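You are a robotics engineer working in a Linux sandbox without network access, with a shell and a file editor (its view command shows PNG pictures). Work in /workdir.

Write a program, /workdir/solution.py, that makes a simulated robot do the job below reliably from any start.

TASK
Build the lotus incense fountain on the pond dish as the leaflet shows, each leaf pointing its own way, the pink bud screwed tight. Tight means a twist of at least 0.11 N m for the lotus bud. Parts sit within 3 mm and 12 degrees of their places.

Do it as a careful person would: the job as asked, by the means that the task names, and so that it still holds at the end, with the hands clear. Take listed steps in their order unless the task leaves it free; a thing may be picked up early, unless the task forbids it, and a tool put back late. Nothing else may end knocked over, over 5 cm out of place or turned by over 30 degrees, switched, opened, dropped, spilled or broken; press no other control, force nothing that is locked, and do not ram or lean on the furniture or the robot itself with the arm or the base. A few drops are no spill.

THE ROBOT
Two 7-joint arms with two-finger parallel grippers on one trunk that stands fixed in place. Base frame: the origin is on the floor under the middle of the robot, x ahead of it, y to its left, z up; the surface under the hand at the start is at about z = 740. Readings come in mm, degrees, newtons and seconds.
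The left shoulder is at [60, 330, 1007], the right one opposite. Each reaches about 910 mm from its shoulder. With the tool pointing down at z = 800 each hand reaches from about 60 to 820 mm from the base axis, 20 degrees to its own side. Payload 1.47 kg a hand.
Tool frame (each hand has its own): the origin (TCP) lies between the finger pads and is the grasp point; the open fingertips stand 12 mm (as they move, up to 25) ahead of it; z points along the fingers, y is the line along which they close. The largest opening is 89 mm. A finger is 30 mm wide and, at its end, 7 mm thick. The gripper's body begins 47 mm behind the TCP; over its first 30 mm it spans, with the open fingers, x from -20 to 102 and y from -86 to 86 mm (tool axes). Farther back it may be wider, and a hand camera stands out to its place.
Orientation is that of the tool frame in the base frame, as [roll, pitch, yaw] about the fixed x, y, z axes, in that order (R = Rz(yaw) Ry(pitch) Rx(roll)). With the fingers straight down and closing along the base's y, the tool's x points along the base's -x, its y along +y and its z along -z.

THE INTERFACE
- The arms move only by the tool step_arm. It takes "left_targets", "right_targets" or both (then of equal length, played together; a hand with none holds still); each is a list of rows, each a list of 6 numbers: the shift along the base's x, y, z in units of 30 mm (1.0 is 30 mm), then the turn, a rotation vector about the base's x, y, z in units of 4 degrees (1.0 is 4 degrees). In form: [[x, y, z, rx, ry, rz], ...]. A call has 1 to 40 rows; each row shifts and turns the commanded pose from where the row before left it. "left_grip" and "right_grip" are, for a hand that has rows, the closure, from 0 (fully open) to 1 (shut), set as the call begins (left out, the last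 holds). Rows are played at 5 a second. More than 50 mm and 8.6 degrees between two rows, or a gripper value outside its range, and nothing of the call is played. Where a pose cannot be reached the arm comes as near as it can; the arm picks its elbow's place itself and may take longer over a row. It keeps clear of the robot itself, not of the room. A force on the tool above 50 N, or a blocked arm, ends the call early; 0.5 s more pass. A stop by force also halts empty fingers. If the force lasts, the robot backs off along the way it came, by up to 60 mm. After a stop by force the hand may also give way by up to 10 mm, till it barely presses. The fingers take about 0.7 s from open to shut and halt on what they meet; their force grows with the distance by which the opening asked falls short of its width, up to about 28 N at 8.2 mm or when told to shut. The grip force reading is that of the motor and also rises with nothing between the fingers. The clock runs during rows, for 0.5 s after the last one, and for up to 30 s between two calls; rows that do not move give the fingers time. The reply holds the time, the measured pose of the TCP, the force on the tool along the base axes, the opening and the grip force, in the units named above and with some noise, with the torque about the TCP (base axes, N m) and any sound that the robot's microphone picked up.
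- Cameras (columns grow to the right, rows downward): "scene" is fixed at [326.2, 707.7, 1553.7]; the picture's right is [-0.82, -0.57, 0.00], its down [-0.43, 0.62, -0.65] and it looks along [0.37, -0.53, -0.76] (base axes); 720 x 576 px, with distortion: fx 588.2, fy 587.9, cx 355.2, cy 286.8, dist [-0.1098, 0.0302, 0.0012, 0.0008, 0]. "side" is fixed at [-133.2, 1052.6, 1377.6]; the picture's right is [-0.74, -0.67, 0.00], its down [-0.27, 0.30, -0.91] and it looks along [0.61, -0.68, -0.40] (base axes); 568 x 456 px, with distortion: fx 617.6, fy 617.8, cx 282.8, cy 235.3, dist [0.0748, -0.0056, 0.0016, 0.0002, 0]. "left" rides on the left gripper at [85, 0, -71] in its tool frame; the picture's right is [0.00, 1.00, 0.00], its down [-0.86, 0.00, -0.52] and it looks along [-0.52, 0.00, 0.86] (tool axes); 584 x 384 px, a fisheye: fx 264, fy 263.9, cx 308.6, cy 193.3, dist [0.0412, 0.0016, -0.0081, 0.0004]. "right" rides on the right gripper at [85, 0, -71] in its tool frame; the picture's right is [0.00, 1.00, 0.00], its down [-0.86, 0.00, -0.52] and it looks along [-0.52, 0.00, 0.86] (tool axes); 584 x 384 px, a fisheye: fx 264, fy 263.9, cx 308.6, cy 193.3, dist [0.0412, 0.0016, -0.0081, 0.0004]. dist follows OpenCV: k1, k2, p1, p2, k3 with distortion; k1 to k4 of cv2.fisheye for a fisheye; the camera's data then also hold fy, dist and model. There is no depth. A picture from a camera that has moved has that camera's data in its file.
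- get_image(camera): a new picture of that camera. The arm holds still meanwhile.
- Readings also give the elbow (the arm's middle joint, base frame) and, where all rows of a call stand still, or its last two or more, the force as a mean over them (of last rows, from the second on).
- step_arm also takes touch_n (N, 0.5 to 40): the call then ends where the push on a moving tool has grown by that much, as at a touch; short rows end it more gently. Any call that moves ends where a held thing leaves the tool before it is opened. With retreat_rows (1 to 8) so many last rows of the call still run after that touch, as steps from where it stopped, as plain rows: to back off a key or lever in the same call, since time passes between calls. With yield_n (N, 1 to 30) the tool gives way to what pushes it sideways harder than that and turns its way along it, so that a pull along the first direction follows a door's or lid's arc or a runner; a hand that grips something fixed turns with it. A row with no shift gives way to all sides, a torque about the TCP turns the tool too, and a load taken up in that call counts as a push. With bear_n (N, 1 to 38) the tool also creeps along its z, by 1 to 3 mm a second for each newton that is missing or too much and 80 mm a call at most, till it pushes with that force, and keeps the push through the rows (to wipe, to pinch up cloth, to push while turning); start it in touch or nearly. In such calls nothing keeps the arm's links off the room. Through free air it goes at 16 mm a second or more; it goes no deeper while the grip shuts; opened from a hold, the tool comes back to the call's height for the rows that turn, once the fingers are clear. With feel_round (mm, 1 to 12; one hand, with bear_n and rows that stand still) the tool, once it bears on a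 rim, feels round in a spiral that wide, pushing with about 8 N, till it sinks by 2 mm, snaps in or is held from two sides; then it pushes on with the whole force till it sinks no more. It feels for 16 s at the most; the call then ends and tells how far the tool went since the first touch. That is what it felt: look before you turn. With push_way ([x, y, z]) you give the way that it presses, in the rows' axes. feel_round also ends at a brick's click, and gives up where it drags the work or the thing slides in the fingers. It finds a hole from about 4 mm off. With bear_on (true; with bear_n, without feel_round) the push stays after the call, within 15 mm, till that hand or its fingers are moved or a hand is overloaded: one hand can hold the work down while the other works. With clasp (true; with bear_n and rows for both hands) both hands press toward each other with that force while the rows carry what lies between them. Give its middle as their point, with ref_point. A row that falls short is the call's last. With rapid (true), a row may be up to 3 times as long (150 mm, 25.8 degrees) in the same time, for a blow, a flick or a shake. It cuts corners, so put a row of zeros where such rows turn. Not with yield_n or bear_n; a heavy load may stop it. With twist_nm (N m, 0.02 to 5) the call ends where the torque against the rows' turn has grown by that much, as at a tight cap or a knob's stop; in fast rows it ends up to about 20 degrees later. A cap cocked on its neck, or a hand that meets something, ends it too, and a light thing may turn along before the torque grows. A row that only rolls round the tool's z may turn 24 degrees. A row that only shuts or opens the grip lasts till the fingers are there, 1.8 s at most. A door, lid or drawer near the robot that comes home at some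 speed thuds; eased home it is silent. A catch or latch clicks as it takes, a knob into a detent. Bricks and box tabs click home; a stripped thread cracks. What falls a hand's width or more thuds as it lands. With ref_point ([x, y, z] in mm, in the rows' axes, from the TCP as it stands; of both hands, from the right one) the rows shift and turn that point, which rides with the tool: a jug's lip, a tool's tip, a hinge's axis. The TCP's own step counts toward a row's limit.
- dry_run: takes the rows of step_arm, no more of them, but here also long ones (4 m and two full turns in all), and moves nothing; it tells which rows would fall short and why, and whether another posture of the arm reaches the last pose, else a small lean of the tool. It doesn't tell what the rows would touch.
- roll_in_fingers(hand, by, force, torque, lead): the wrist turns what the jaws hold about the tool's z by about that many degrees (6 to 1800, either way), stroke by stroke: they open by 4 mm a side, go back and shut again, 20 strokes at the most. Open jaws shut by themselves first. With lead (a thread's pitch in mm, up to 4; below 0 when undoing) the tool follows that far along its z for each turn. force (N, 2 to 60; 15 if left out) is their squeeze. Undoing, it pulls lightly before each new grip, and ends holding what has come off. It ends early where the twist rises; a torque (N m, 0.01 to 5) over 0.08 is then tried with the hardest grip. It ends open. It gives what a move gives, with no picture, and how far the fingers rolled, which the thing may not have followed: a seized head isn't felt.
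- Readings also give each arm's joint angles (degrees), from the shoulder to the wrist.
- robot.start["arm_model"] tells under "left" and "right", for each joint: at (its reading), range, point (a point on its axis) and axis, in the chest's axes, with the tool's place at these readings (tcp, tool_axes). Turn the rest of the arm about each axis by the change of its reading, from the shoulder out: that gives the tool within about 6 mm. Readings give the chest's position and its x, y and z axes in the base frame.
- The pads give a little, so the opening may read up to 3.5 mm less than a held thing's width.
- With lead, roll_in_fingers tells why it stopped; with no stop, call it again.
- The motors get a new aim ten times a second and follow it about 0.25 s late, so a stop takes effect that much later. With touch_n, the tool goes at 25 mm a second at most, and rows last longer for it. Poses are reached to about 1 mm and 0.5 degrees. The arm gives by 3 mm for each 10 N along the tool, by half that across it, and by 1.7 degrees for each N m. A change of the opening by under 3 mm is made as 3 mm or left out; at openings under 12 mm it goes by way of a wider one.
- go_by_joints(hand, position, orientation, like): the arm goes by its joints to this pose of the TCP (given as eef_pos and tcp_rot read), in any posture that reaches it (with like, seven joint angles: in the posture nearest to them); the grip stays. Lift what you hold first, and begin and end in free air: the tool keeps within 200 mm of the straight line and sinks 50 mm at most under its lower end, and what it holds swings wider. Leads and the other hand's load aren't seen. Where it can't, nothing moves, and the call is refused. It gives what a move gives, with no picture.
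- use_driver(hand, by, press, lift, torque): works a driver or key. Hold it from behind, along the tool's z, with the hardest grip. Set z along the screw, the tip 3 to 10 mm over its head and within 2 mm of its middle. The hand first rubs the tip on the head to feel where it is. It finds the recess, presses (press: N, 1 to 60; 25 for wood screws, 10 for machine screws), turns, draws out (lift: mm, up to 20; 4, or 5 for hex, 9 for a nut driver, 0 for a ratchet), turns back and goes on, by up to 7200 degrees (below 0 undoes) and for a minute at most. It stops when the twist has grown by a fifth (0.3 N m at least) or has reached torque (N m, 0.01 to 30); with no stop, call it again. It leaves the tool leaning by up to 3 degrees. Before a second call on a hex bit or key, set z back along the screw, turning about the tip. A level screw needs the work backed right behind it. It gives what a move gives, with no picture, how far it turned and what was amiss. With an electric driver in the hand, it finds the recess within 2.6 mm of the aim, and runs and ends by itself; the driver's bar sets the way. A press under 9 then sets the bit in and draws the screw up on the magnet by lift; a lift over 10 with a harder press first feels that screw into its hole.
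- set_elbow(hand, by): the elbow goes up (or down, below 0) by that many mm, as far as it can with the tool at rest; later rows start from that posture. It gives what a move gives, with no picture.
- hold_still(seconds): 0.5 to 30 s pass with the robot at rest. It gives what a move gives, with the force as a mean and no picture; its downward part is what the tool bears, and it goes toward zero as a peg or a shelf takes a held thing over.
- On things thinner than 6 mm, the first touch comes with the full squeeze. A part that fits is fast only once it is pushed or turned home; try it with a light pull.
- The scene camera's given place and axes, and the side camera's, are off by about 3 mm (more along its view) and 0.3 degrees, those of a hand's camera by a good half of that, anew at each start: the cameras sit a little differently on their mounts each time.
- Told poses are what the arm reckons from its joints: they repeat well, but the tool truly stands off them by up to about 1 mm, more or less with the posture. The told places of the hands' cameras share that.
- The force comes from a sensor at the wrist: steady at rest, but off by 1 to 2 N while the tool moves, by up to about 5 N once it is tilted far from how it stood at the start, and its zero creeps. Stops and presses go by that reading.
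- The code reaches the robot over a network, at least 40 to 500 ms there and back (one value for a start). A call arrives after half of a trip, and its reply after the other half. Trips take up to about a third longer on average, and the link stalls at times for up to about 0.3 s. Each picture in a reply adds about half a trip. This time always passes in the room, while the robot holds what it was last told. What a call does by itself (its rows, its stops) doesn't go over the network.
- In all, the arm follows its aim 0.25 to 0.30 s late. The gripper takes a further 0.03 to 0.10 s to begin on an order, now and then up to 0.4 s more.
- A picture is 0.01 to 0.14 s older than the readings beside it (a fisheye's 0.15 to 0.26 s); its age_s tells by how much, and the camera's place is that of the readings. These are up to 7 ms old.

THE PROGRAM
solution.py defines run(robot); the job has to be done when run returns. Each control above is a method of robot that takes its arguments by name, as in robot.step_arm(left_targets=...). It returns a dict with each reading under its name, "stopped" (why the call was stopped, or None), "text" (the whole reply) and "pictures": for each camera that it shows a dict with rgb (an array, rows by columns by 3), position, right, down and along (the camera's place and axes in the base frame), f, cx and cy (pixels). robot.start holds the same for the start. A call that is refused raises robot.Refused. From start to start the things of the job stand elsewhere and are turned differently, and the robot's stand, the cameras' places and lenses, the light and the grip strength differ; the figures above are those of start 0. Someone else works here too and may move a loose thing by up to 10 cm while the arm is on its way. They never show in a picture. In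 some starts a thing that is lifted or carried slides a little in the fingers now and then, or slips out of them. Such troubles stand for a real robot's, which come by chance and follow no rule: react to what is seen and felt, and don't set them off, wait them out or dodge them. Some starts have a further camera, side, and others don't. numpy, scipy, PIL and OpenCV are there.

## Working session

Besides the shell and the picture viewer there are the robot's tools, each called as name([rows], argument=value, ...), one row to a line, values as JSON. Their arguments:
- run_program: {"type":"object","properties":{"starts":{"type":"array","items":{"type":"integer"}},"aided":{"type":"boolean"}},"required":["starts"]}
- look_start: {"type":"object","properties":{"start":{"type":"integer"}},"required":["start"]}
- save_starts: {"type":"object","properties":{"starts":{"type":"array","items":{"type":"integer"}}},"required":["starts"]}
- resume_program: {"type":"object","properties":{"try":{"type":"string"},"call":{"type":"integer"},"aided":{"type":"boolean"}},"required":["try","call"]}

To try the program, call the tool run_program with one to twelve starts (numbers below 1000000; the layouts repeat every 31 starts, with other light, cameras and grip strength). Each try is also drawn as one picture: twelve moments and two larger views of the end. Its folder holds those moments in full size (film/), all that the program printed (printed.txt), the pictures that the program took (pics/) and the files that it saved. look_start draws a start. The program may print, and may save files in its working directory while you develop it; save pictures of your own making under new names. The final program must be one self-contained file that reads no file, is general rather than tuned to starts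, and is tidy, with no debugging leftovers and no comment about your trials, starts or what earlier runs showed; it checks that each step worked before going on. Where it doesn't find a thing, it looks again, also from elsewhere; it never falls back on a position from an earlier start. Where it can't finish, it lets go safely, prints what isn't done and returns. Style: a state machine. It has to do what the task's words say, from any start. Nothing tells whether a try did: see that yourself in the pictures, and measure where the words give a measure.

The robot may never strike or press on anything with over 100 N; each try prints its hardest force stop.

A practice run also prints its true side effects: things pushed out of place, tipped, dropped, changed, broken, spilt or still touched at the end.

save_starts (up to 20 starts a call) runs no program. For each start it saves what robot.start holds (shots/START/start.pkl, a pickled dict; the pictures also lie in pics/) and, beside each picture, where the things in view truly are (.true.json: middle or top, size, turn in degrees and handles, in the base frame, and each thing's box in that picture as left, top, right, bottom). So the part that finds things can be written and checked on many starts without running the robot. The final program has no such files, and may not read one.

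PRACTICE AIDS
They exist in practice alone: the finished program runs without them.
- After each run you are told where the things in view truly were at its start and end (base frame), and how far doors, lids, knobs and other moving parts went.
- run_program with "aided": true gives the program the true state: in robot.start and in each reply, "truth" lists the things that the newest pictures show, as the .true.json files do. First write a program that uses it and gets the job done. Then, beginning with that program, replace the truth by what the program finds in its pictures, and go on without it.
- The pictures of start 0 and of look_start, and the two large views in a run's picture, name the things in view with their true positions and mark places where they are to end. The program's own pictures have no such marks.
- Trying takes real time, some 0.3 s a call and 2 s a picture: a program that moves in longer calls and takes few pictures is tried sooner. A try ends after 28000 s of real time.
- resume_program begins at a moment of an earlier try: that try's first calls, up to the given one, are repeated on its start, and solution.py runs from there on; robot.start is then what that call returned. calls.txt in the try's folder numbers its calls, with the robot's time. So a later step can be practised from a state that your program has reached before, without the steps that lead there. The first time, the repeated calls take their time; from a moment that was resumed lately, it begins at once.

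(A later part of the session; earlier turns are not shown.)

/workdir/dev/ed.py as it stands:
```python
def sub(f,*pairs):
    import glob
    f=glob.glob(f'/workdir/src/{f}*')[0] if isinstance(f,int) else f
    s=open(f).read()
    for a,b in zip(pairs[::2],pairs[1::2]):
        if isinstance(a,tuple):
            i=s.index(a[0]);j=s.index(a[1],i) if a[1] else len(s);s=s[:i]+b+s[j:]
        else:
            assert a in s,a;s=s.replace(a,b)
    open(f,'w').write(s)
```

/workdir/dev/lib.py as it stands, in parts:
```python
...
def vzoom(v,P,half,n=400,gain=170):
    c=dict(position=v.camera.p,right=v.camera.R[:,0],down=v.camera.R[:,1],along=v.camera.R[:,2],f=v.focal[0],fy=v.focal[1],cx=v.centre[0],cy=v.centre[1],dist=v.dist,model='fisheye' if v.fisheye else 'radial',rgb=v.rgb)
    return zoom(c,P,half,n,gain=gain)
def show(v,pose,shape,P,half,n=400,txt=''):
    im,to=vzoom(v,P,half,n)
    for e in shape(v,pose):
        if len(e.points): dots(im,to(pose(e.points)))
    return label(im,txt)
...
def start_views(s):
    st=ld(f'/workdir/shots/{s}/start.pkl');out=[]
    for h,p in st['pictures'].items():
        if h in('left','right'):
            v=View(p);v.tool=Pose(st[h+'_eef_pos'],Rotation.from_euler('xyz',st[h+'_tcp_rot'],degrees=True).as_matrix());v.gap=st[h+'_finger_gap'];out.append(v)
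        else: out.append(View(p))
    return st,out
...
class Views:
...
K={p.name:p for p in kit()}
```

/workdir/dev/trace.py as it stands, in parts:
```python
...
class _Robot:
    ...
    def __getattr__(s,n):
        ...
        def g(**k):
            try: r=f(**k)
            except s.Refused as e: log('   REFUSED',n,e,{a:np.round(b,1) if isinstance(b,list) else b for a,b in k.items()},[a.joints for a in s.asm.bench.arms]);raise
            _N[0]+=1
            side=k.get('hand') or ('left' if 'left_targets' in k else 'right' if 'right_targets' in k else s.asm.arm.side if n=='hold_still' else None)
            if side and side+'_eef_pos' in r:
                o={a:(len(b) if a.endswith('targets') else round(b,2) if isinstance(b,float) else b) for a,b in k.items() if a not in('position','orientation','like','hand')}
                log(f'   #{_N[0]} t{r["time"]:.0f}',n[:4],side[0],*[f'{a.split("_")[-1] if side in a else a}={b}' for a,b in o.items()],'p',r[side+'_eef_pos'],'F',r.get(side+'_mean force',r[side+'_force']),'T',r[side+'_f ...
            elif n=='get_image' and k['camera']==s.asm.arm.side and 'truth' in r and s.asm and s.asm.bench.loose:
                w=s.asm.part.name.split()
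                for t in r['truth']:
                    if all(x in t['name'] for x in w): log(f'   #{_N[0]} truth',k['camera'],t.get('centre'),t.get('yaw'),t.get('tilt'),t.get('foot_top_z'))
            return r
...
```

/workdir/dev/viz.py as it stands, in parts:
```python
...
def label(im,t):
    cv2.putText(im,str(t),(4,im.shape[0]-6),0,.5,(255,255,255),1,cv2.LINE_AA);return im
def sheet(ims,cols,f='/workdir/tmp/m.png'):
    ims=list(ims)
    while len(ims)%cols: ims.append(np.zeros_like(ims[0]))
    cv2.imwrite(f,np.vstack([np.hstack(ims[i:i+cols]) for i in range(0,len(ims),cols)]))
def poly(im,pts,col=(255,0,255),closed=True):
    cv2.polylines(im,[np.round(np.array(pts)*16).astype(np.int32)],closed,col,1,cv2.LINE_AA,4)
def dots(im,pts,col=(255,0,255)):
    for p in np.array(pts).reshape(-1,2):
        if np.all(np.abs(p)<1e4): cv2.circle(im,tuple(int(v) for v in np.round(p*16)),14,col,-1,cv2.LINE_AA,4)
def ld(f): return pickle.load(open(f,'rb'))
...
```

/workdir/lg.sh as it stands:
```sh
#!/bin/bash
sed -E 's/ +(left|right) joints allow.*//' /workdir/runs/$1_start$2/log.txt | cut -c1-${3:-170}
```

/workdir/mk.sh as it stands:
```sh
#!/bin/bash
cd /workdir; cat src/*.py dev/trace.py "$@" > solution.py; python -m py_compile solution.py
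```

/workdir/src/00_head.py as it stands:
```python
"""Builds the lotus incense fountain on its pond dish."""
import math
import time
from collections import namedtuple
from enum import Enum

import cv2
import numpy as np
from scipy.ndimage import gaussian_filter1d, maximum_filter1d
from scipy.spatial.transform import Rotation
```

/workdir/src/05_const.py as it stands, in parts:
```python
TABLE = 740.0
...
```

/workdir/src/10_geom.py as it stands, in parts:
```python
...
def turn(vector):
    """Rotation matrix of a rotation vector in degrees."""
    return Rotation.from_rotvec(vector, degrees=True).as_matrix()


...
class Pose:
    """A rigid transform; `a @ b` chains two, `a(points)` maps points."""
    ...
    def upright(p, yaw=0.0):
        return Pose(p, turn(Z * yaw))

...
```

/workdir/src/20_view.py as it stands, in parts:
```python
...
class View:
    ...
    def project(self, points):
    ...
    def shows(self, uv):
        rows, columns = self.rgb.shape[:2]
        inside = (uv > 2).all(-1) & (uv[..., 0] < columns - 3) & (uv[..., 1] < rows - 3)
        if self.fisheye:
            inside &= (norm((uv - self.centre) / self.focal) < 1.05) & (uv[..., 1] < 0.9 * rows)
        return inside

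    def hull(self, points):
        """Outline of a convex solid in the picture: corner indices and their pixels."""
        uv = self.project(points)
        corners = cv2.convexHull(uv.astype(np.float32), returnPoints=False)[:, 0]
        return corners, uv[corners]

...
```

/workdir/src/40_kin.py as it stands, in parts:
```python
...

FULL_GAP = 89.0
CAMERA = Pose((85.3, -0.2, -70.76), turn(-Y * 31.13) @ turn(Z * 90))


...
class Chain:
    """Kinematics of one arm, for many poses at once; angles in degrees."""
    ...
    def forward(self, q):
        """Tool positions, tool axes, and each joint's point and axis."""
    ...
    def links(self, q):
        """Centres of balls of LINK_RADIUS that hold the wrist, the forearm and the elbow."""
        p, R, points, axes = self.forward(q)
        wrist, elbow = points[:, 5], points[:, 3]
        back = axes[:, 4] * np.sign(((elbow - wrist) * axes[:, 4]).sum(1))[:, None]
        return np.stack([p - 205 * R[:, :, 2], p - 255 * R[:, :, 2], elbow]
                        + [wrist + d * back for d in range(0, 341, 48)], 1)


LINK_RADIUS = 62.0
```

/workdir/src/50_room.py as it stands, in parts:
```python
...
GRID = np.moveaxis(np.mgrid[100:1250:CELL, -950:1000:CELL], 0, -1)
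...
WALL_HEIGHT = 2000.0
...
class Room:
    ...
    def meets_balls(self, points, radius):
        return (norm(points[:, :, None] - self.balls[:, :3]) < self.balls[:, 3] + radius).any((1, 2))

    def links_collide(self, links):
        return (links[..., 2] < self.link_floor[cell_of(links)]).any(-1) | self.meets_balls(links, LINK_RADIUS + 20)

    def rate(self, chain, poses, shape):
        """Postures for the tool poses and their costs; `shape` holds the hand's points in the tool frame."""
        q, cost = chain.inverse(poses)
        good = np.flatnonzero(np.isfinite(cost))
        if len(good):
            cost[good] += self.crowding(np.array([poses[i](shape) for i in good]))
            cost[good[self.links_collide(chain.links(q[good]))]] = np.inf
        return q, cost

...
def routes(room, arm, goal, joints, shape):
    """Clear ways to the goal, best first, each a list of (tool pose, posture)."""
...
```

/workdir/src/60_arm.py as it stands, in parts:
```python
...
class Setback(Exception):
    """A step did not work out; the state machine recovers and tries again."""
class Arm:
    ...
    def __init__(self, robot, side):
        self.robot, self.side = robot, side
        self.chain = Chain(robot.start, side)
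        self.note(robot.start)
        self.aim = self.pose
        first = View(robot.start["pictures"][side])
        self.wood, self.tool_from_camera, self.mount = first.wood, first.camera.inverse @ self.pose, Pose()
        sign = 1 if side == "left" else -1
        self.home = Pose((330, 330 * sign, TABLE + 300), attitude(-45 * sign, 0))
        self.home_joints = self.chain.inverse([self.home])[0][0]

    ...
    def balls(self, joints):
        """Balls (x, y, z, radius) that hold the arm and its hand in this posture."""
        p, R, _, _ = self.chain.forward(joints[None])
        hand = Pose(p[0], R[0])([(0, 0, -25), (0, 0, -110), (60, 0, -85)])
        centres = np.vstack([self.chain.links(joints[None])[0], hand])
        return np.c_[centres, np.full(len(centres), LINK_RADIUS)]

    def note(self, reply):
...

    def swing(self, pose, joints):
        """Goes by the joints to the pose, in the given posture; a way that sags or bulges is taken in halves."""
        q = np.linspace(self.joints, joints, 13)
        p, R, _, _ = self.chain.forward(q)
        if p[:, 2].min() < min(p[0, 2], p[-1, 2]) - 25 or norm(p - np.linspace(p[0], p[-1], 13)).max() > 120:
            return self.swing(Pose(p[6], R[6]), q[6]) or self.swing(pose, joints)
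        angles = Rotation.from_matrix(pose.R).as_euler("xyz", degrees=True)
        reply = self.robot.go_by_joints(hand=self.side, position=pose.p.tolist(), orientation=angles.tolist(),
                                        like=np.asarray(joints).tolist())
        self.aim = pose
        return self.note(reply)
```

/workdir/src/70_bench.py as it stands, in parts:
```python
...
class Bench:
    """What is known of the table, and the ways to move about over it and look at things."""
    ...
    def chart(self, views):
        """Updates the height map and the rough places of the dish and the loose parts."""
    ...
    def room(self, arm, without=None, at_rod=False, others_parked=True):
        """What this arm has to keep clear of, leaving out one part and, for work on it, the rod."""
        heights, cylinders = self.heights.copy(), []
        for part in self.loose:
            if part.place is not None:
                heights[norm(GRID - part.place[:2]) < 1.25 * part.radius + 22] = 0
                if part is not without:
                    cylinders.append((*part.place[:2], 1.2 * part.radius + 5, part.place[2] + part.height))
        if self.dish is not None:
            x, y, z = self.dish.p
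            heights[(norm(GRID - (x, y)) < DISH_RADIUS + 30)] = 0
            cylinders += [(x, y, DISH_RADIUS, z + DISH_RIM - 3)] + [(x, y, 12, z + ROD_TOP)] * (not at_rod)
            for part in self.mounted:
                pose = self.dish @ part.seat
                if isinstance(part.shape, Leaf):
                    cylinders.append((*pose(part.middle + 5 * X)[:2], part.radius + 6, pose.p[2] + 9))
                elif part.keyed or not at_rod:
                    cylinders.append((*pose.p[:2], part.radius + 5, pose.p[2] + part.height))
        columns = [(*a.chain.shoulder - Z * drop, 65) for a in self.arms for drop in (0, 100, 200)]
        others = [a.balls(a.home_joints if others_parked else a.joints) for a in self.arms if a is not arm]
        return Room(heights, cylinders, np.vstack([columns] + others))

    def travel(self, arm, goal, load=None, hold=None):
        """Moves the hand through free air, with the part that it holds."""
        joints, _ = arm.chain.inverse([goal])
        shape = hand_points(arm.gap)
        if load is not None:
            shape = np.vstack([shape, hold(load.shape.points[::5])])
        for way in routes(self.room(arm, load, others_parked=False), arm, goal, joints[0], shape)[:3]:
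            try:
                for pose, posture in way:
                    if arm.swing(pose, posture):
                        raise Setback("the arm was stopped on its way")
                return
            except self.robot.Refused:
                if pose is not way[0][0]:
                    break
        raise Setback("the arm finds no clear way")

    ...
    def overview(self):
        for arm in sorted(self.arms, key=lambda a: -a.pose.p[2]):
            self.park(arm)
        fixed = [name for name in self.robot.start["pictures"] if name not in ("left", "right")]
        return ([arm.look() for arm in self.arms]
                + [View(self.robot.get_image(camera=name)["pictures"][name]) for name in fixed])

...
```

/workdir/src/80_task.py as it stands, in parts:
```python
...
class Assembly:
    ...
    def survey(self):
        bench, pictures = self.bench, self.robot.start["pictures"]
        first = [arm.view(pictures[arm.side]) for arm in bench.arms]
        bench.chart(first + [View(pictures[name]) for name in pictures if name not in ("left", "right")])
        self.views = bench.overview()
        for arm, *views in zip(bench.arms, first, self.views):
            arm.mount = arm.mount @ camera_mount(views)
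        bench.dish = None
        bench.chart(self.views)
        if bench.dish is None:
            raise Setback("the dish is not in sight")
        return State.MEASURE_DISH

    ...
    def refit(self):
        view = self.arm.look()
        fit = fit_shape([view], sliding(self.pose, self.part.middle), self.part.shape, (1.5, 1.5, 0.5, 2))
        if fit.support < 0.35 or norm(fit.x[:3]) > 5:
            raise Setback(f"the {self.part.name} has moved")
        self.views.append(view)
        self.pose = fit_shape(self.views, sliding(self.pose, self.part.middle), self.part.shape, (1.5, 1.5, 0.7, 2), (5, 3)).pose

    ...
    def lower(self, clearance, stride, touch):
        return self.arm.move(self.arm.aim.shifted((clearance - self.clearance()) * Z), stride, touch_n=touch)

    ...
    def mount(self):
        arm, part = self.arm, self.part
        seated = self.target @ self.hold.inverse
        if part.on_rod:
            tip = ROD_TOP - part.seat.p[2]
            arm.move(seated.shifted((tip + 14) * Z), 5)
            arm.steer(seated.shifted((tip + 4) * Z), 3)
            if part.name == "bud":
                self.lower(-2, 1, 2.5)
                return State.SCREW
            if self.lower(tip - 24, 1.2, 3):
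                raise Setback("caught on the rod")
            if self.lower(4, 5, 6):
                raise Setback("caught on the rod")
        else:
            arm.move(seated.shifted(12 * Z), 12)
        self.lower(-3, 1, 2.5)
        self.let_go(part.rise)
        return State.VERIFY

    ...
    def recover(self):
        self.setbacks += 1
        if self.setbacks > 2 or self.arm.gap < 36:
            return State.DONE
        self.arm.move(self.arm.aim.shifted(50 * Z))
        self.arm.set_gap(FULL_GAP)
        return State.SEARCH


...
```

```bash
cd /workdir; ./lg.sh 011 8 260 | head -14; echo; ./lg.sh 011 5 200| tail -13; echo; ./lg.sh 011 4 400 | tail -10; echo; ./lg.sh 011 3 | tail -12; grep -c POSTURE runs/011*/log.txt; grep -c REFUSED runs/011*/log.txt; grep -h "fit_hold" runs/011_start[34]/log.txt | cut -c1-70 | paste - -
```

```text
== SURVEY frog (after call 0, cpu 0)
   #1 t11 go_b l p [329.8, 330.1, 1040.2] F [-0.3, 0.3, -0.1] T [-0.04, -0.06, -0.01] gap 88.9 q [  0 -41   0 140   0  81 135] 
   #2 t14 go_b r p [406.8, -222.8, 1075.1] F [-0.2, 0.3, -0.1] T [-0.05, -0.01, 0.01] gap 88.9 q [ 60 -28 -35 120 -13  83 -61] POSTURE [  0 -41   0 140   0  81 134] STOP stopped (right hand): the arm was blocked; the commanded pose is now the measured one the 
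  SETBACK the arm was stopped on its way
== RECOVER frog (after call 2, cpu 5)
   #3 t16 step l targets=2 p [329.7, 331.0, 1089.7] F [-0.3, 0.5, -0.2] T [-0.07, -0.04, -0.01] gap 88.9  the right forearm leant on something, up to 14 N= stops so far=1
   #4 t17 step l targets=2 grip=0.0 p [329.9, 330.9, 1089.5] F [-0.21, 0.39, -0.21] T [-0.06, -0.04, -0.01] gap 88.9  the right forearm leant on something, up to 13 N= stops so far=1
== SEARCH frog (after call 4, cpu 5)
   #5 t18 go_b l p [330.3, 330.0, 1040.4] F [0.0, 1.1, 0.1] T [-0.16, -0.01, 0.01] gap 88.9 q [  0 -41   0 140   0  81 135]  the right forearm leant on something, up to 17 N= stops so far=1
   #6 t20 go_b r p [402.6, -231.3, 1074.9] F [0.1, 0.1, -0.2] T [-0.01, 0.03, 0.0] gap 88.9 q [ 56 -29 -32 121 -12  83 -50] POSTURE [  0 -41   0 140   0  81 134] STOP stopped (right hand): the arm was blocked; the commanded pose is now the measured one the rig
  SETBACK the arm was stopped on its way
== RECOVER frog (after call 6, cpu 5)
   #7 t21 step l targets=2 p [330.1, 330.6, 1089.8] F [-0.2, 0.7, 0.1] T [-0.11, -0.04, 0.0] gap 88.9  the right forearm leant on something, up to 8 N= stops so far=2
   #8 t22 step l targets=2 grip=0.0 p [330.2, 330.2, 1089.9] F [-0.37, 0.6, -0.25] T [-0.11, -0.04, -0.01] gap 88.9  the right forearm leant on something, up to 5 N= stops so far=2

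   #77 t177 step r targets=6 p [647.4, -271.1, 842.3] F [0.3, -0.4, 0.5] T [0.04, 0.07, 0.04] gap 23.6 
== CARRY red bead (after call 77, cpu 24)
   #78 t179 go_b r p [706.1, 67.5, 1059.5] F [-0.1, -0.3, 0.9] T [0.03, 0.07, 0.01] gap 23.6 q [ 29  32  -1  71  20  41 148] 
   #79 t180 go_b r p [706.8, 67.3, 973.0] F [-0.3, -0.7, 0.9] T [0.05, 0.04, 0.02] gap 23.6 q [ 28  35   1  80  23  29 142] 
   #80 truth right [709.0, 69.0, 950.0] -131.0 2 [941.0, 959.0]
  fit fit_hold [36] x [ 0.67 -0.09 -0.86 -2.3  -0.03] sup 0.65 [709.35  69.91 942.5 ] yaw -20.5 tilt 0.6
== MOUNT red bead (after call 80, cpu 24)
   #81 t183 step r targets=3 p [706.7, 66.9, 962.6] F [-0.1, -1.0, 0.9] T [0.09, 0.05, 0.06] gap 23.6 
   #82 t184 step r targets=4 p [707.0, 66.9, 952.7] F [-0.2, -0.8, 1.0] T [0.06, 0.06, 0.04] gap 23.6 
   #83 t190 step r targets=24 touch_n=3 p [707.1, 67.5, 924.3] F [0.3, -0.6, 1.3] T [0.05, 0.07, 0.03] gap 23.6 
   #84 t192 step r targets=24 touch_n=6 p [707.3, 67.8, 887.5] F [1.7, 0.3, 0.3] T [0.1, 0.04, 0.05] gap 23.6 STOP stopped in row 9 (right hand): the force on the tool changed by as much as was asked;
  SETBACK caught on the rod
== RECOVER red bead (after call 84, cpu 24)

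== INSPECT bud (after call 268, cpu 48)
   #269 t550 go_b l p [371.2, 339.5, 845.7] F [-0.5, -0.8, -0.3] T [0.13, -0.06, -0.05] gap 88.8 q [  1  -3  -2 140   0  62  -1] 
   #270 truth left [389.0, 339.0, 754.0] 43.0 89 [740.0, 769.0]
  recognise [103] bud sup 0.96 [404.21 351.8  755.02] yaw -138.5 tilt 90.0
  plan 2.29 right lean 38 29.2 None
   #271 t556 go_b l p [330.1, 330.2, 1040.6] F [-0.3, -0.6, -0.1] T [0.11, -0.05, 0.01] gap 88.8 q [  0 -41   0 140   0  81 135] 
== GRASP bud (after call 271, cpu 50)
   #272 t557 step r targets=2 grip=0.47 p [330.6, -329.6, 1040.2] F [0.02, 0.15, -0.26] T [-0.02, 0.0, 0.0] gap 47.7 
  SETBACK the arm finds no clear way
== RECOVER bud (after call 272, cpu 50)

== GRASP bud (after call 279, cpu 50)
   #280 t601 step l targets=2 grip=0.47 p [568.1, 71.8, 845.3] F [0.37, -0.11, 0.35] T [0.0, 0.05, 0.01] gap 47.1 
   #281 t605 go_b l p [552.2, 68.2, 869.7] F [1.2, -1.0, 0.0] T [0.11, 0.11, -0.14] gap 47.1 q [15 41 -1 78 32 87 44] 
   #282 t606 go_b l p [552.2, 66.9, 842.2] F [0.9, -0.7, 0.1] T [0.08, 0.07, -0.1] gap 47.1 q [15 43 -1 79 32 84 43] 
   #283 truth left [550.0, 66.0, 754.0] -141.0 89 [740.0, 769.0]
  fit refit [107] x [-0.31 -0.05 -0.15 -1.02] sup 0.95 [535.03  54.25 754.94] yaw 38.4 tilt 90.0
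  fit refit [106, 107] x [-0.05  0.06  0.06 -0.72] sup 0.94 [535.35  54.29 755.15] yaw 38.7 tilt 90.0
   #284 t611 step l targets=14 touch_n=6 p [552.6, 67.7, 771.1] F [0.9, -1.0, -0.2] T [0.1, 0.09, -0.11] gap 47.1 
   #285 truth left [550.0, 66.0, 754.0] -141.0 89 [740.0, 769.0]
  fit refit [108] x [-0.57 -0.78  0.16  0.11] sup 0.22 [534.8   53.48 755.31] yaw 38.9 tilt 90.0
  SETBACK the bud has moved
== RECOVER bud (after call 285, cpu 50)
runs/011_start3/log.txt:0
runs/011_start4/log.txt:0
runs/011_start5/log.txt:0
runs/011_start8/log.txt:2
runs/011_start3/log.txt:1
runs/011_start4/log.txt:0
runs/011_start5/log.txt:0
runs/011_start8/log.txt:0
  fit fit_hold [25] x [ 0.24 -0.21 -0.79 -1.14  1.91] sup 0.39 [ 589.5	  fit fit_hold [26] x [-1.3  -0.08  1.54  0.51 -1.88] sup 0.53 [ 565.7
  fit fit_hold [35] x [ 0.06 -0.01 -1.01 -1.95  0.03] sup 0.63 [ 403.6	  fit fit_hold [36] x [ 0.34  0.01 -0.6  -0.75  0.08] sup 0.63 [ 609.2
  fit fit_hold [45] x [ 1.17 -0.91 -1.83  0.41  0.03] sup 0.77 [412.45	  fit fit_hold [46] x [-0.38  0.4   0.46 -0.12  0.68] sup 0.92 [ 608.8
  fit fit_hold [55] x [-0.05  0.01 -0.33 -0.73  0.04] sup 0.46 [636.99	  fit fit_hold [56] x [ 0.11 -0.01  0.46  2.37  0.04] sup 0.74 [ 610.0
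  fit fit_hold [65] x [-0.55  0.23 -0.13 -0.09 -0.84] sup 0.93 [ 714.2	  fit fit_hold [66] x [ 0.36  0.39 -0.46 -0.07 -0.45] sup 0.82 [ 609.6
  fit fit_hold [75] x [ 0.05  0.04  0.31 -0.17  0.04] sup 0.44 [531.03	  fit fit_hold [76] x [ 0.18 -0.02 -0.27 -0.29 -0.12] sup 0.66 [ 610.0
  fit fit_hold [85] x [-2.07 -0.22  1.05  2.07  1.05] sup 0.73 [585.69	  fit fit_hold [86] x [ 4.02  0.44 -2.73  0.79 -1.78] sup 0.61 [ 609.7
  fit fit_hold [25] x [-0.8  -0.22  0.15  0.88 -0.06] sup 0.44 [ 636.2	  fit fit_hold [26] x [-1.03 -0.18  1.11 -0.75 -0.68] sup 0.60 [565.49
  fit fit_hold [35] x [ 0.13 -0.07 -0.24 -0.94 -0.02] sup 0.62 [ 488.9	  fit fit_hold [36] x [-0.08 -0.05  0.15  0.41 -0.06] sup 0.62 [609.21
  fit fit_hold [45] x [-0.34  0.17 -0.83 -0.03 -0.17] sup 0.90 [602.83	  fit fit_hold [46] x [-0.08 -0.39  0.12  0.03 -0.16] sup 0.92 [609.97
  fit fit_hold [55] x [-0.68 -0.06 -0.74 -1.05  0.04] sup 0.43 [664.55	  fit fit_hold [56] x [ 0.27 -0.05  0.17  1.89 -0.06] sup 0.85 [609.16
  fit fit_hold [65] x [ 0.28 -0.18 -1.5   0.17  0.78] sup 0.67 [392.72	  fit fit_hold [66] x [ 0.4   0.06 -0.26  0.42 -0.4 ] sup 0.74 [607.56
  fit fit_hold [75] x [-0.24 -0.19 -0.39  0.85 -0.08] sup 0.52 [476.69	  fit fit_hold [76] x [-0.05 -0.05 -0.18 -1.15  0.07] sup 0.62 [609.47
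  fit fit_hold [91] x [-0.22 -0.05 -1.27  0.33  0.39] sup 0.84 [656.55	  fit fit_hold [92] x [ 1.46  0.09 -1.18  2.59  1.24] sup 0.68 [609.33
```

```bash
cd /workdir && grep REFUSED runs/011_start3/log.txt; sed -n 3p runs/011_start8/log.txt | cut -c200-; cat > dev/t1.py <<'EOF'
from lib import *
for s in range(31):
    st=ld(f'/workdir/shots/{s}/start.pkl');print(s,*[f"{np.int_(st[h+'_eef_pos'])} {np.int_(st[h+'_joint angles'])} {np.int_(st[h+'_elbow'])}" for h in('left','right')])
V=Views('011',3);ims=[]
p=Pose((535.35,54.29,755.15),turn(Z*38.7)@turn(Y*90))
for i in(107,108): ims.append(show(V[i],p,K['bud'].shape,p([0,0,19]),40,380,str(i)))
p=Pose.upright((610,-130,942),-90)
ims.append(show(V[86],p,K['white leaf'].shape,p([18,0,10]),50,380))
V=Views('011',5);p=Pose((709.35,69.91,942.5))
ims.append(show(V[36],p,K['red bead'].shape,p([0,0,8]),25,380))
sheet(ims,4)
EOF
python dev/t1.py | sed -n '1,12p'
```

```text
   REFUSED go_by_joints it found no way there; nothing moved {'hand': 'right', 'position': array([ 609.1, -134.7, 1060. ]), 'orientation': array([-180. ,   38. ,  -99.8]), 'like': array([ 7.2,  9.9,  0. , 98.3, 40.4, 65.3, 91.7])} [array([  1. , -41.9,  -0.7, 140.4,  -0.5,  81.5, 135.6]), array([  0.1,  32.8,   0.6,  99.7, -56.2,  38.3, -81.4])]
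 was blocked; the commanded pose is now the measured one the right forearm leant on something, up to 24 N= stops so far=1 stopped (right hand)=the arm was blocked; the commanded pose is now the measured one
0 [ 412  209 1089] [  85  -35  -47  115  -25   90 -136] [  86  474 1265] [ 453  -93 1019] [  25   -3    5  112    0   71 -149] [  87 -311 1302]
1 [ 414  206 1040] [  38  -21  -15  124   -5   75 -155] [  23  376 1299] [ 411 -211 1091] [  80  -33  -45  115  -23   89 -138] [  76 -465 1272]
2 [ 427  176 1078] [  38  -16  -13  114   -3   80 -153] [  43  360 1303] [ 414 -205 1065] [  79  -32  -46  119  -22   84 -138] [  75 -462 1274]
3 [ 388   52 1091] [  36   -9    3  106    0   82 -140] [  62  325 1304] [ 455 -371 1019] [-59 -23  45 123  17  73 159] [  49 -241 1290]
4 [ 379  264 1091] [  63  -38  -35  122  -21   90 -145] [  19  478 1262] [ 447 -115  993] [  31   -6   -2  119    0   66 -150] [  80 -320 1304]
5 [ 399  234 1042] [  36  -26  -16  128   -7   76 -157] [   2  392 1292] [ 425 -181 1049] [  56  -19  -29  120   -9   76 -149] [  52 -389 1299]
6 [ 422  188 1034] [  38  -18  -15  123   -4   74 -154] [  34  368 1301] [ 407 -219 1091] [  79  -35  -44  116  -23   89 -138] [  71 -472 1267]
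7 [ 431  166 1020] [  39  -14  -14  122   -3   71 -153] [  50  354 1302] [ 422 -189 1016] [  81  -29  -49  125  -22   75 -139] [  82 -447 1280]
8 [ 388  251 1091] [  45  -30  -23  121  -11   86 -154] [   0  418 1285] [ 431 -167 1076] [  84  -24  -49  113  -18   83 -139] [  91 -423 1288]
9 [ 417  199 1041] [  38  -19  -15  123   -5   75 -154] [  28  373 1300] [ 443 -132 1014] [  53   -9  -24  118   -4   70 -149] [  76 -345 1303]
10 [ 383  258 1091] [  50  -32  -27  122  -14   87 -152] [   2  438 1277] [ 362 -148 1089] [  58  -26  -21  120   -9   84 -139] [  31 -413 1290]
11 [ 557  302 1015] [ 111  -45  -81  101  -45   88 -144] [ 183  500 1218] [ 431 -166 1061] [  84  -24  -49  115  -18   81 -139] [  91 -424 1288]
```

View /workdir/tmp/m.png

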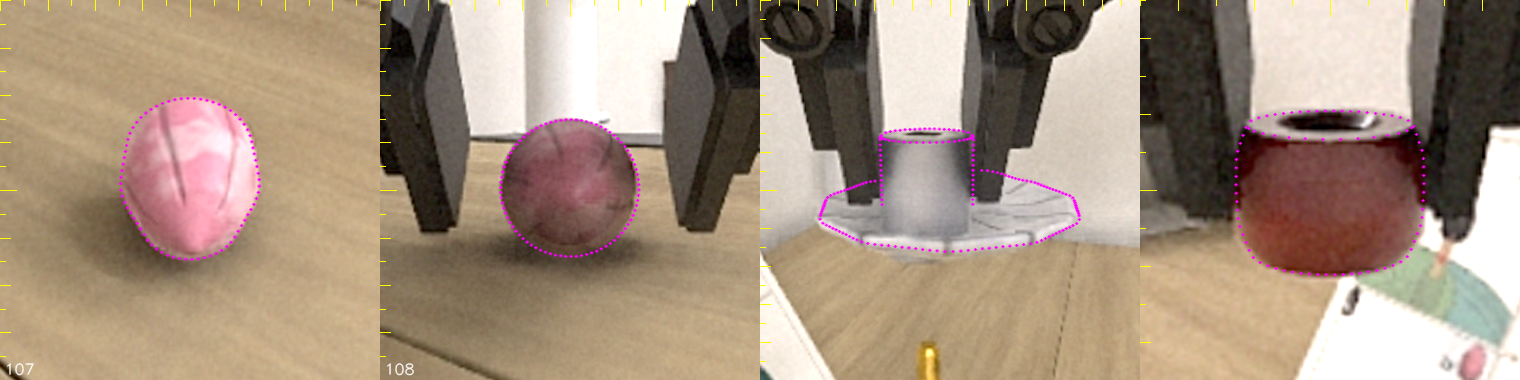

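View /workdir/runs/011_start8/film.png

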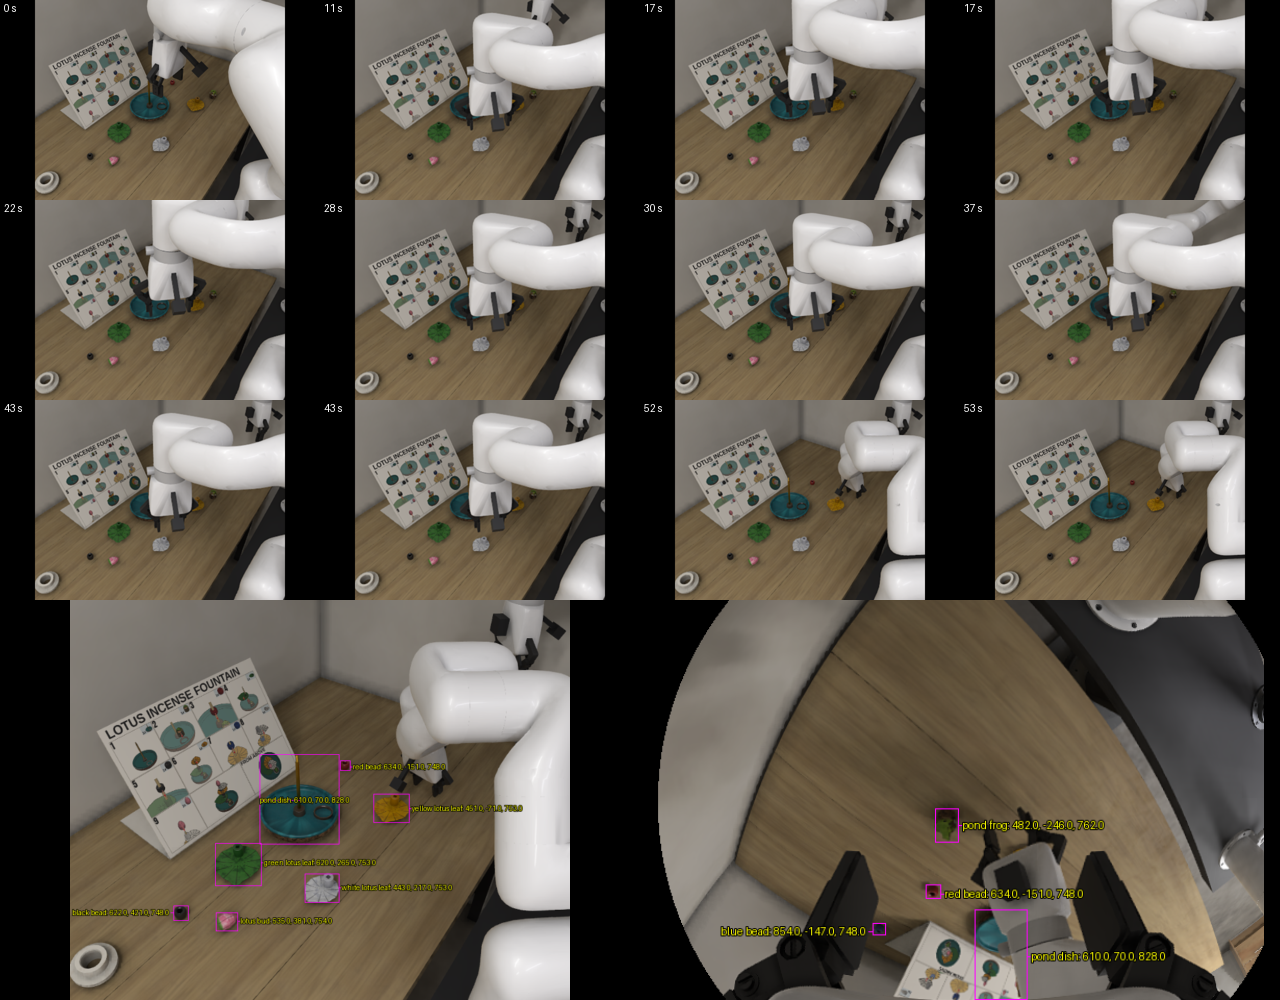

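```bash
cd /workdir && cat > dev/t1.py <<'EOF'
from lib import *
class R:pass
r=R();r.start,V=start_views(8);b=Bench(r);b.chart(V)
w=b.heights[200]==WALL_HEIGHT;print('wall y',GRID[200][w][:,1].max())
c=b.arms[1].chain
for q in([84,-24,-49,113,-18,83,-139],[60.5,-28.5,-35.5,120,-13,83,-61],[56.5,-29.5,-32.5,121,-12,83,-50]):
    p,Rr,P,A=c.forward(np.array([q],float));print(P[0,3],A[0,3],P[0,4],P[0,5],A[0,5],A[0,1])
ims=[]
for s,i in((0,3),(4,0),(11,0),(3,3)):
    r.start,V=start_views(s);b=Bench(r);v=V[i if i<len(V) else 0];a=b.arms[0]
    p,Rr,P,A=a.chain.forward(a.joints[None]);im=np.ascontiguousarray(np.uint8(v.rgb)[...,::-1])
    for ctr in a.chain.links(a.joints[None])[0]: poly(im,v.hull(balls((*ctr,62)))[1],(0,255,0))
    for j in(1,3,5):
        for k in range(-140,141,20): dots(im,v.project(P[0,j]+k*A[0,j]),(0,0,255) if k>0 else (255,0,0))
    ims.append(cv2.resize(im,(640,512)))
sheet(ims,2)
EOF
python dev/t1.py
```

```text
wall y -547.5
[  90.49 -421.31 1288.58] [-0.58  0.75  0.31] [ 374.12 -217.3  1323.65] [ 374.12 -217.3  1323.65] [-0.64  0.77 -0.  ] [-0.99  0.1   0.  ]
[  36.45 -433.97 1284.79] [-0.46  0.84  0.28] [ 348.53 -277.75 1323.49] [ 348.53 -277.75 1323.49] [-0.5   0.87  0.06] [-0.87  0.49  0.  ]
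[  25.42 -433.72 1283.72] [-0.45  0.86  0.26] [ 339.81 -283.29 1326.44] [ 339.81 -283.29 1326.44] [-0.48  0.88  0.06] [-0.83  0.55  0.  ]
```

View /workdir/tmp/m.png

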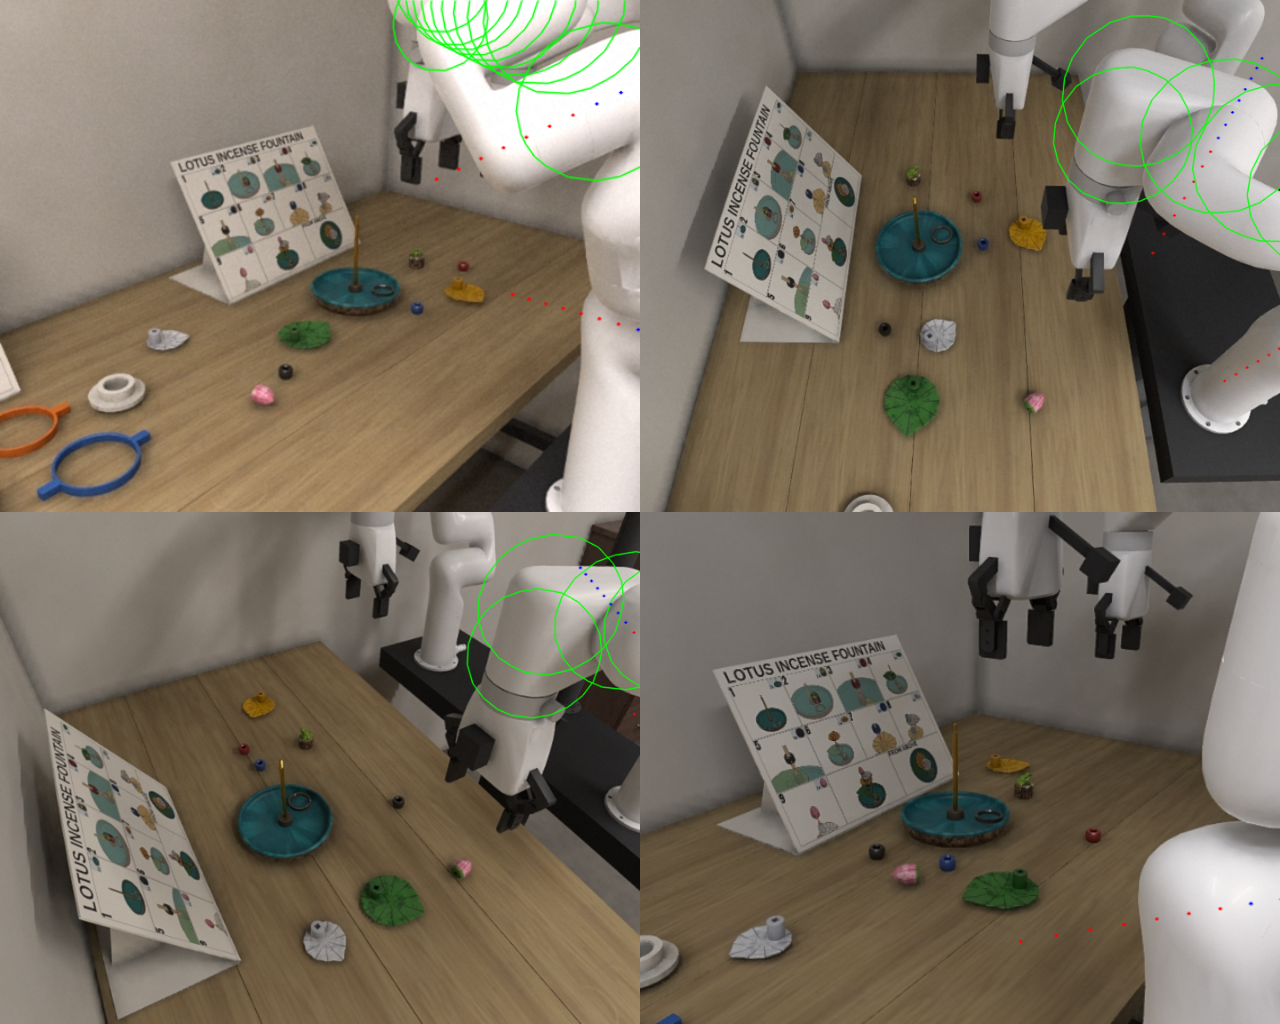

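```bash
cd /workdir && cat > dev/t1.py <<'EOF'
from lib import *
ims=[]
for s in range(31):
    st,V=start_views(s);c=Chain(st,'right');q=np.array([st['right_joint angles']],float);p,Rr,P,A=c.forward(q)
    for v in V:
        if v.tool is None and v.shows(v.project(P[0,3:4]))[0] and (P[0,3]-v.camera.p)@v.camera.axis>0:
            im,to=vzoom(v,P[0,3]-60*Z,330,400)
            for j in(1,3,5):
                for k in range(-140,141,20): dots(im,to(P[0,j]+k*A[0,j]),(0,0,255) if k>0 else (255,0,0))
            ims.append(label(im,f'{s} {np.int_(v.camera.p)}'))
print(len(ims));sheet(ims[:8],4)
EOF
python dev/t1.py
```

```text
17
```

View /workdir/tmp/m.png

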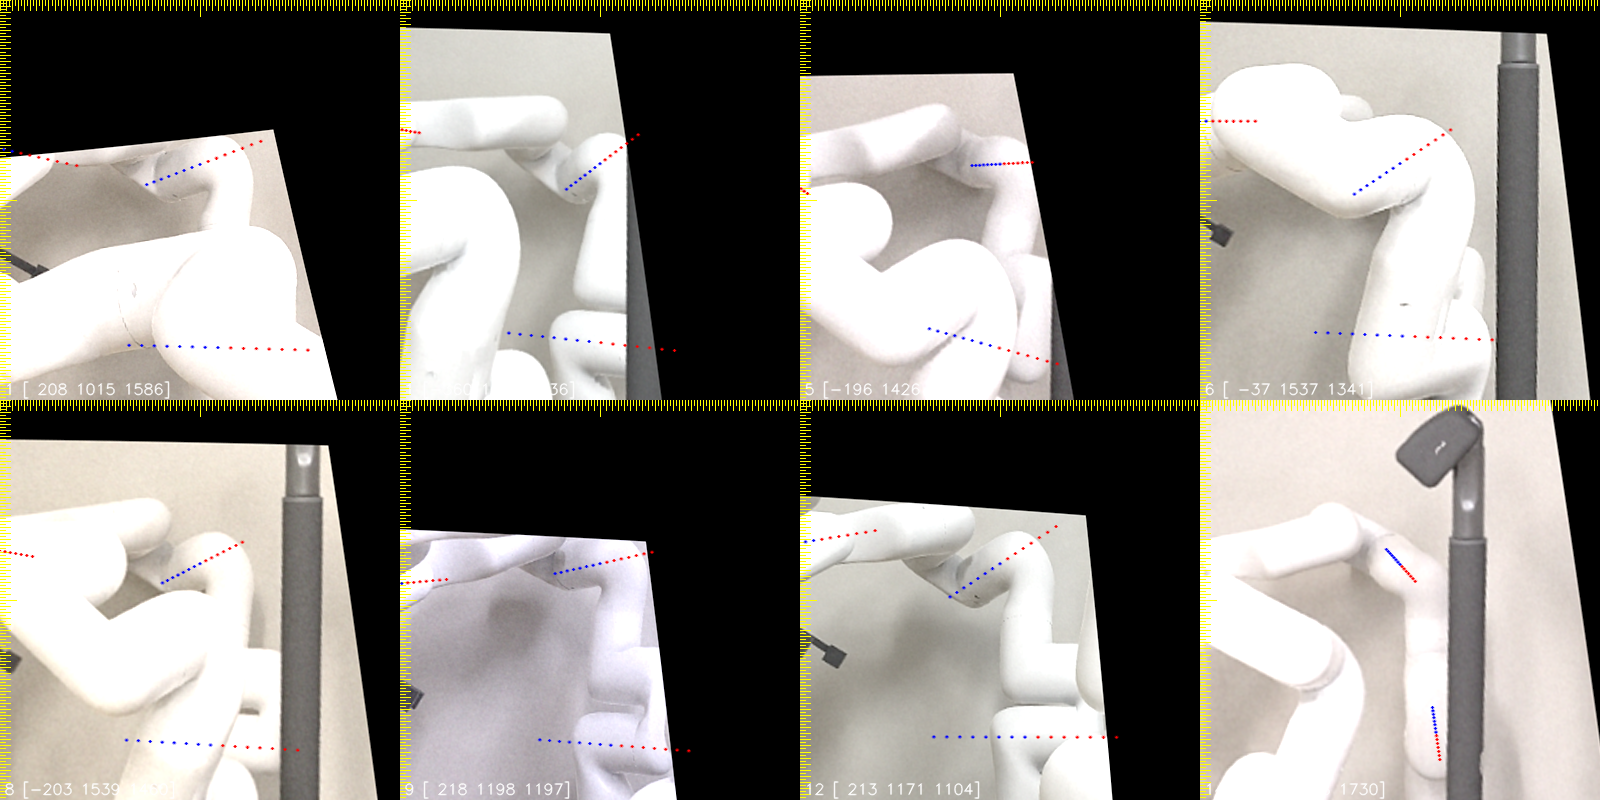

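```bash
cd /workdir && python - <<'EOF'
import sys;sys.path.insert(0,'dev')
from ed import sub
sub(40,("        return np.stack([p - 205","\n\nLINK_RADIUS"),'''        housings = [place + side * reach for side in (-1, 1) for place, reach in
                    ((elbow, 75 * axes[:, 3]), (wrist + 30 * back, 35 * axes[:, 5]))]
        return np.stack([p - 205 * R[:, :, 2], p - 255 * R[:, :, 2], *housings]
                        + [wrist + d * back for d in range(0, 341, 48)], 1)
''',"\n\nLINK_RADIUS = 62.0\n","\n","FULL_GAP = 89.0\n","FULL_GAP = 89.0\nLINK_RADIUS = 62.0\n")
sub(50,"            cost[good[self.links_collide(chain.links(q[good]))]] = np.inf\n",'''            links = chain.links(q[good])
            cost[good] += np.where(self.links_collide(links), np.inf, 4 * self.meets_balls(links, LINK_RADIUS + 110))
''')
sub(60,"Pose((330, 330 * sign, TABLE + 300)","Pose((390, 320 * sign, TABLE + 310)",
("    def swing",None),'''    def swing(self, pose, joints):
        """Goes by the joints to the pose, in the given posture; a way that sags or is refused is taken in halves."""
        q = np.linspace(self.joints, joints, 13)
        p, R, _, _ = self.chain.forward(q)
        if p[:, 2].min() > min(p[0, 2], p[-1, 2]) - 25:
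            angles = Rotation.from_matrix(pose.R).as_euler("xyz", degrees=True)
            try:
                reply = self.robot.go_by_joints(hand=self.side, position=pose.p.tolist(),
                                                orientation=angles.tolist(), like=q[-1].tolist())
                self.aim = pose
                return self.note(reply)
            except self.robot.Refused:
                if np.abs(q[-1] - q[0]).max() < 40:
                    raise
        return self.swing(Pose(p[6], R[6]), q[6]) or self.swing(pose, joints)

    def raise_elbow(self):
        return self.note(self.robot.set_elbow(hand=self.side, by=100))


''')
sub(70,"for drop in (0, 100, 200)]\n","for drop in (0, 100, 200)]\n        columns += [(0, 0, height, 50) for height in range(800, 1500, 80)]\n",
("        for way in routes(","        raise Setback(\"the arm finds no"),'''        for attempt in range(3):
            ways = routes(self.room(arm, load, others_parked=False), arm, goal, joints[0], shape)
            if len(ways) > attempt:
                with suppress(self.robot.Refused):
                    if any(arm.swing(pose, posture) for pose, posture in ways[attempt]):
                        raise Setback("the arm was stopped on its way")
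                    return
''')
sub('src/00_head.py',"from enum","from contextlib import suppress\nfrom enum")
sub(80,"        self.views = bench.overview()\n","        for arm in bench.arms:\n            arm.raise_elbow()\n        self.views = bench.overview()\n",
"fit.support < 0.35 or","fit.support < 0.2 or",
'''            if self.lower(4, 5, 6):
''','''            if self.lower(4, 5, 6) and self.lower(4, 3, 6) and self.lower(4, 2, 6):
''',"self.setbacks > 2","self.setbacks > 3","        self.setbacks += 1\n","        self.setbacks += 1\n        self.bench.unrest = self.setbacks\n")
sub('dev/trace.py',"if 'like' in k else [])","if 'like' in k else ['q',np.int_(r[side+'_joint angles'])] if n=='set_elbow' or r['stopped'] else [])")
EOF
./mk.sh
```

```text
(no output)
```

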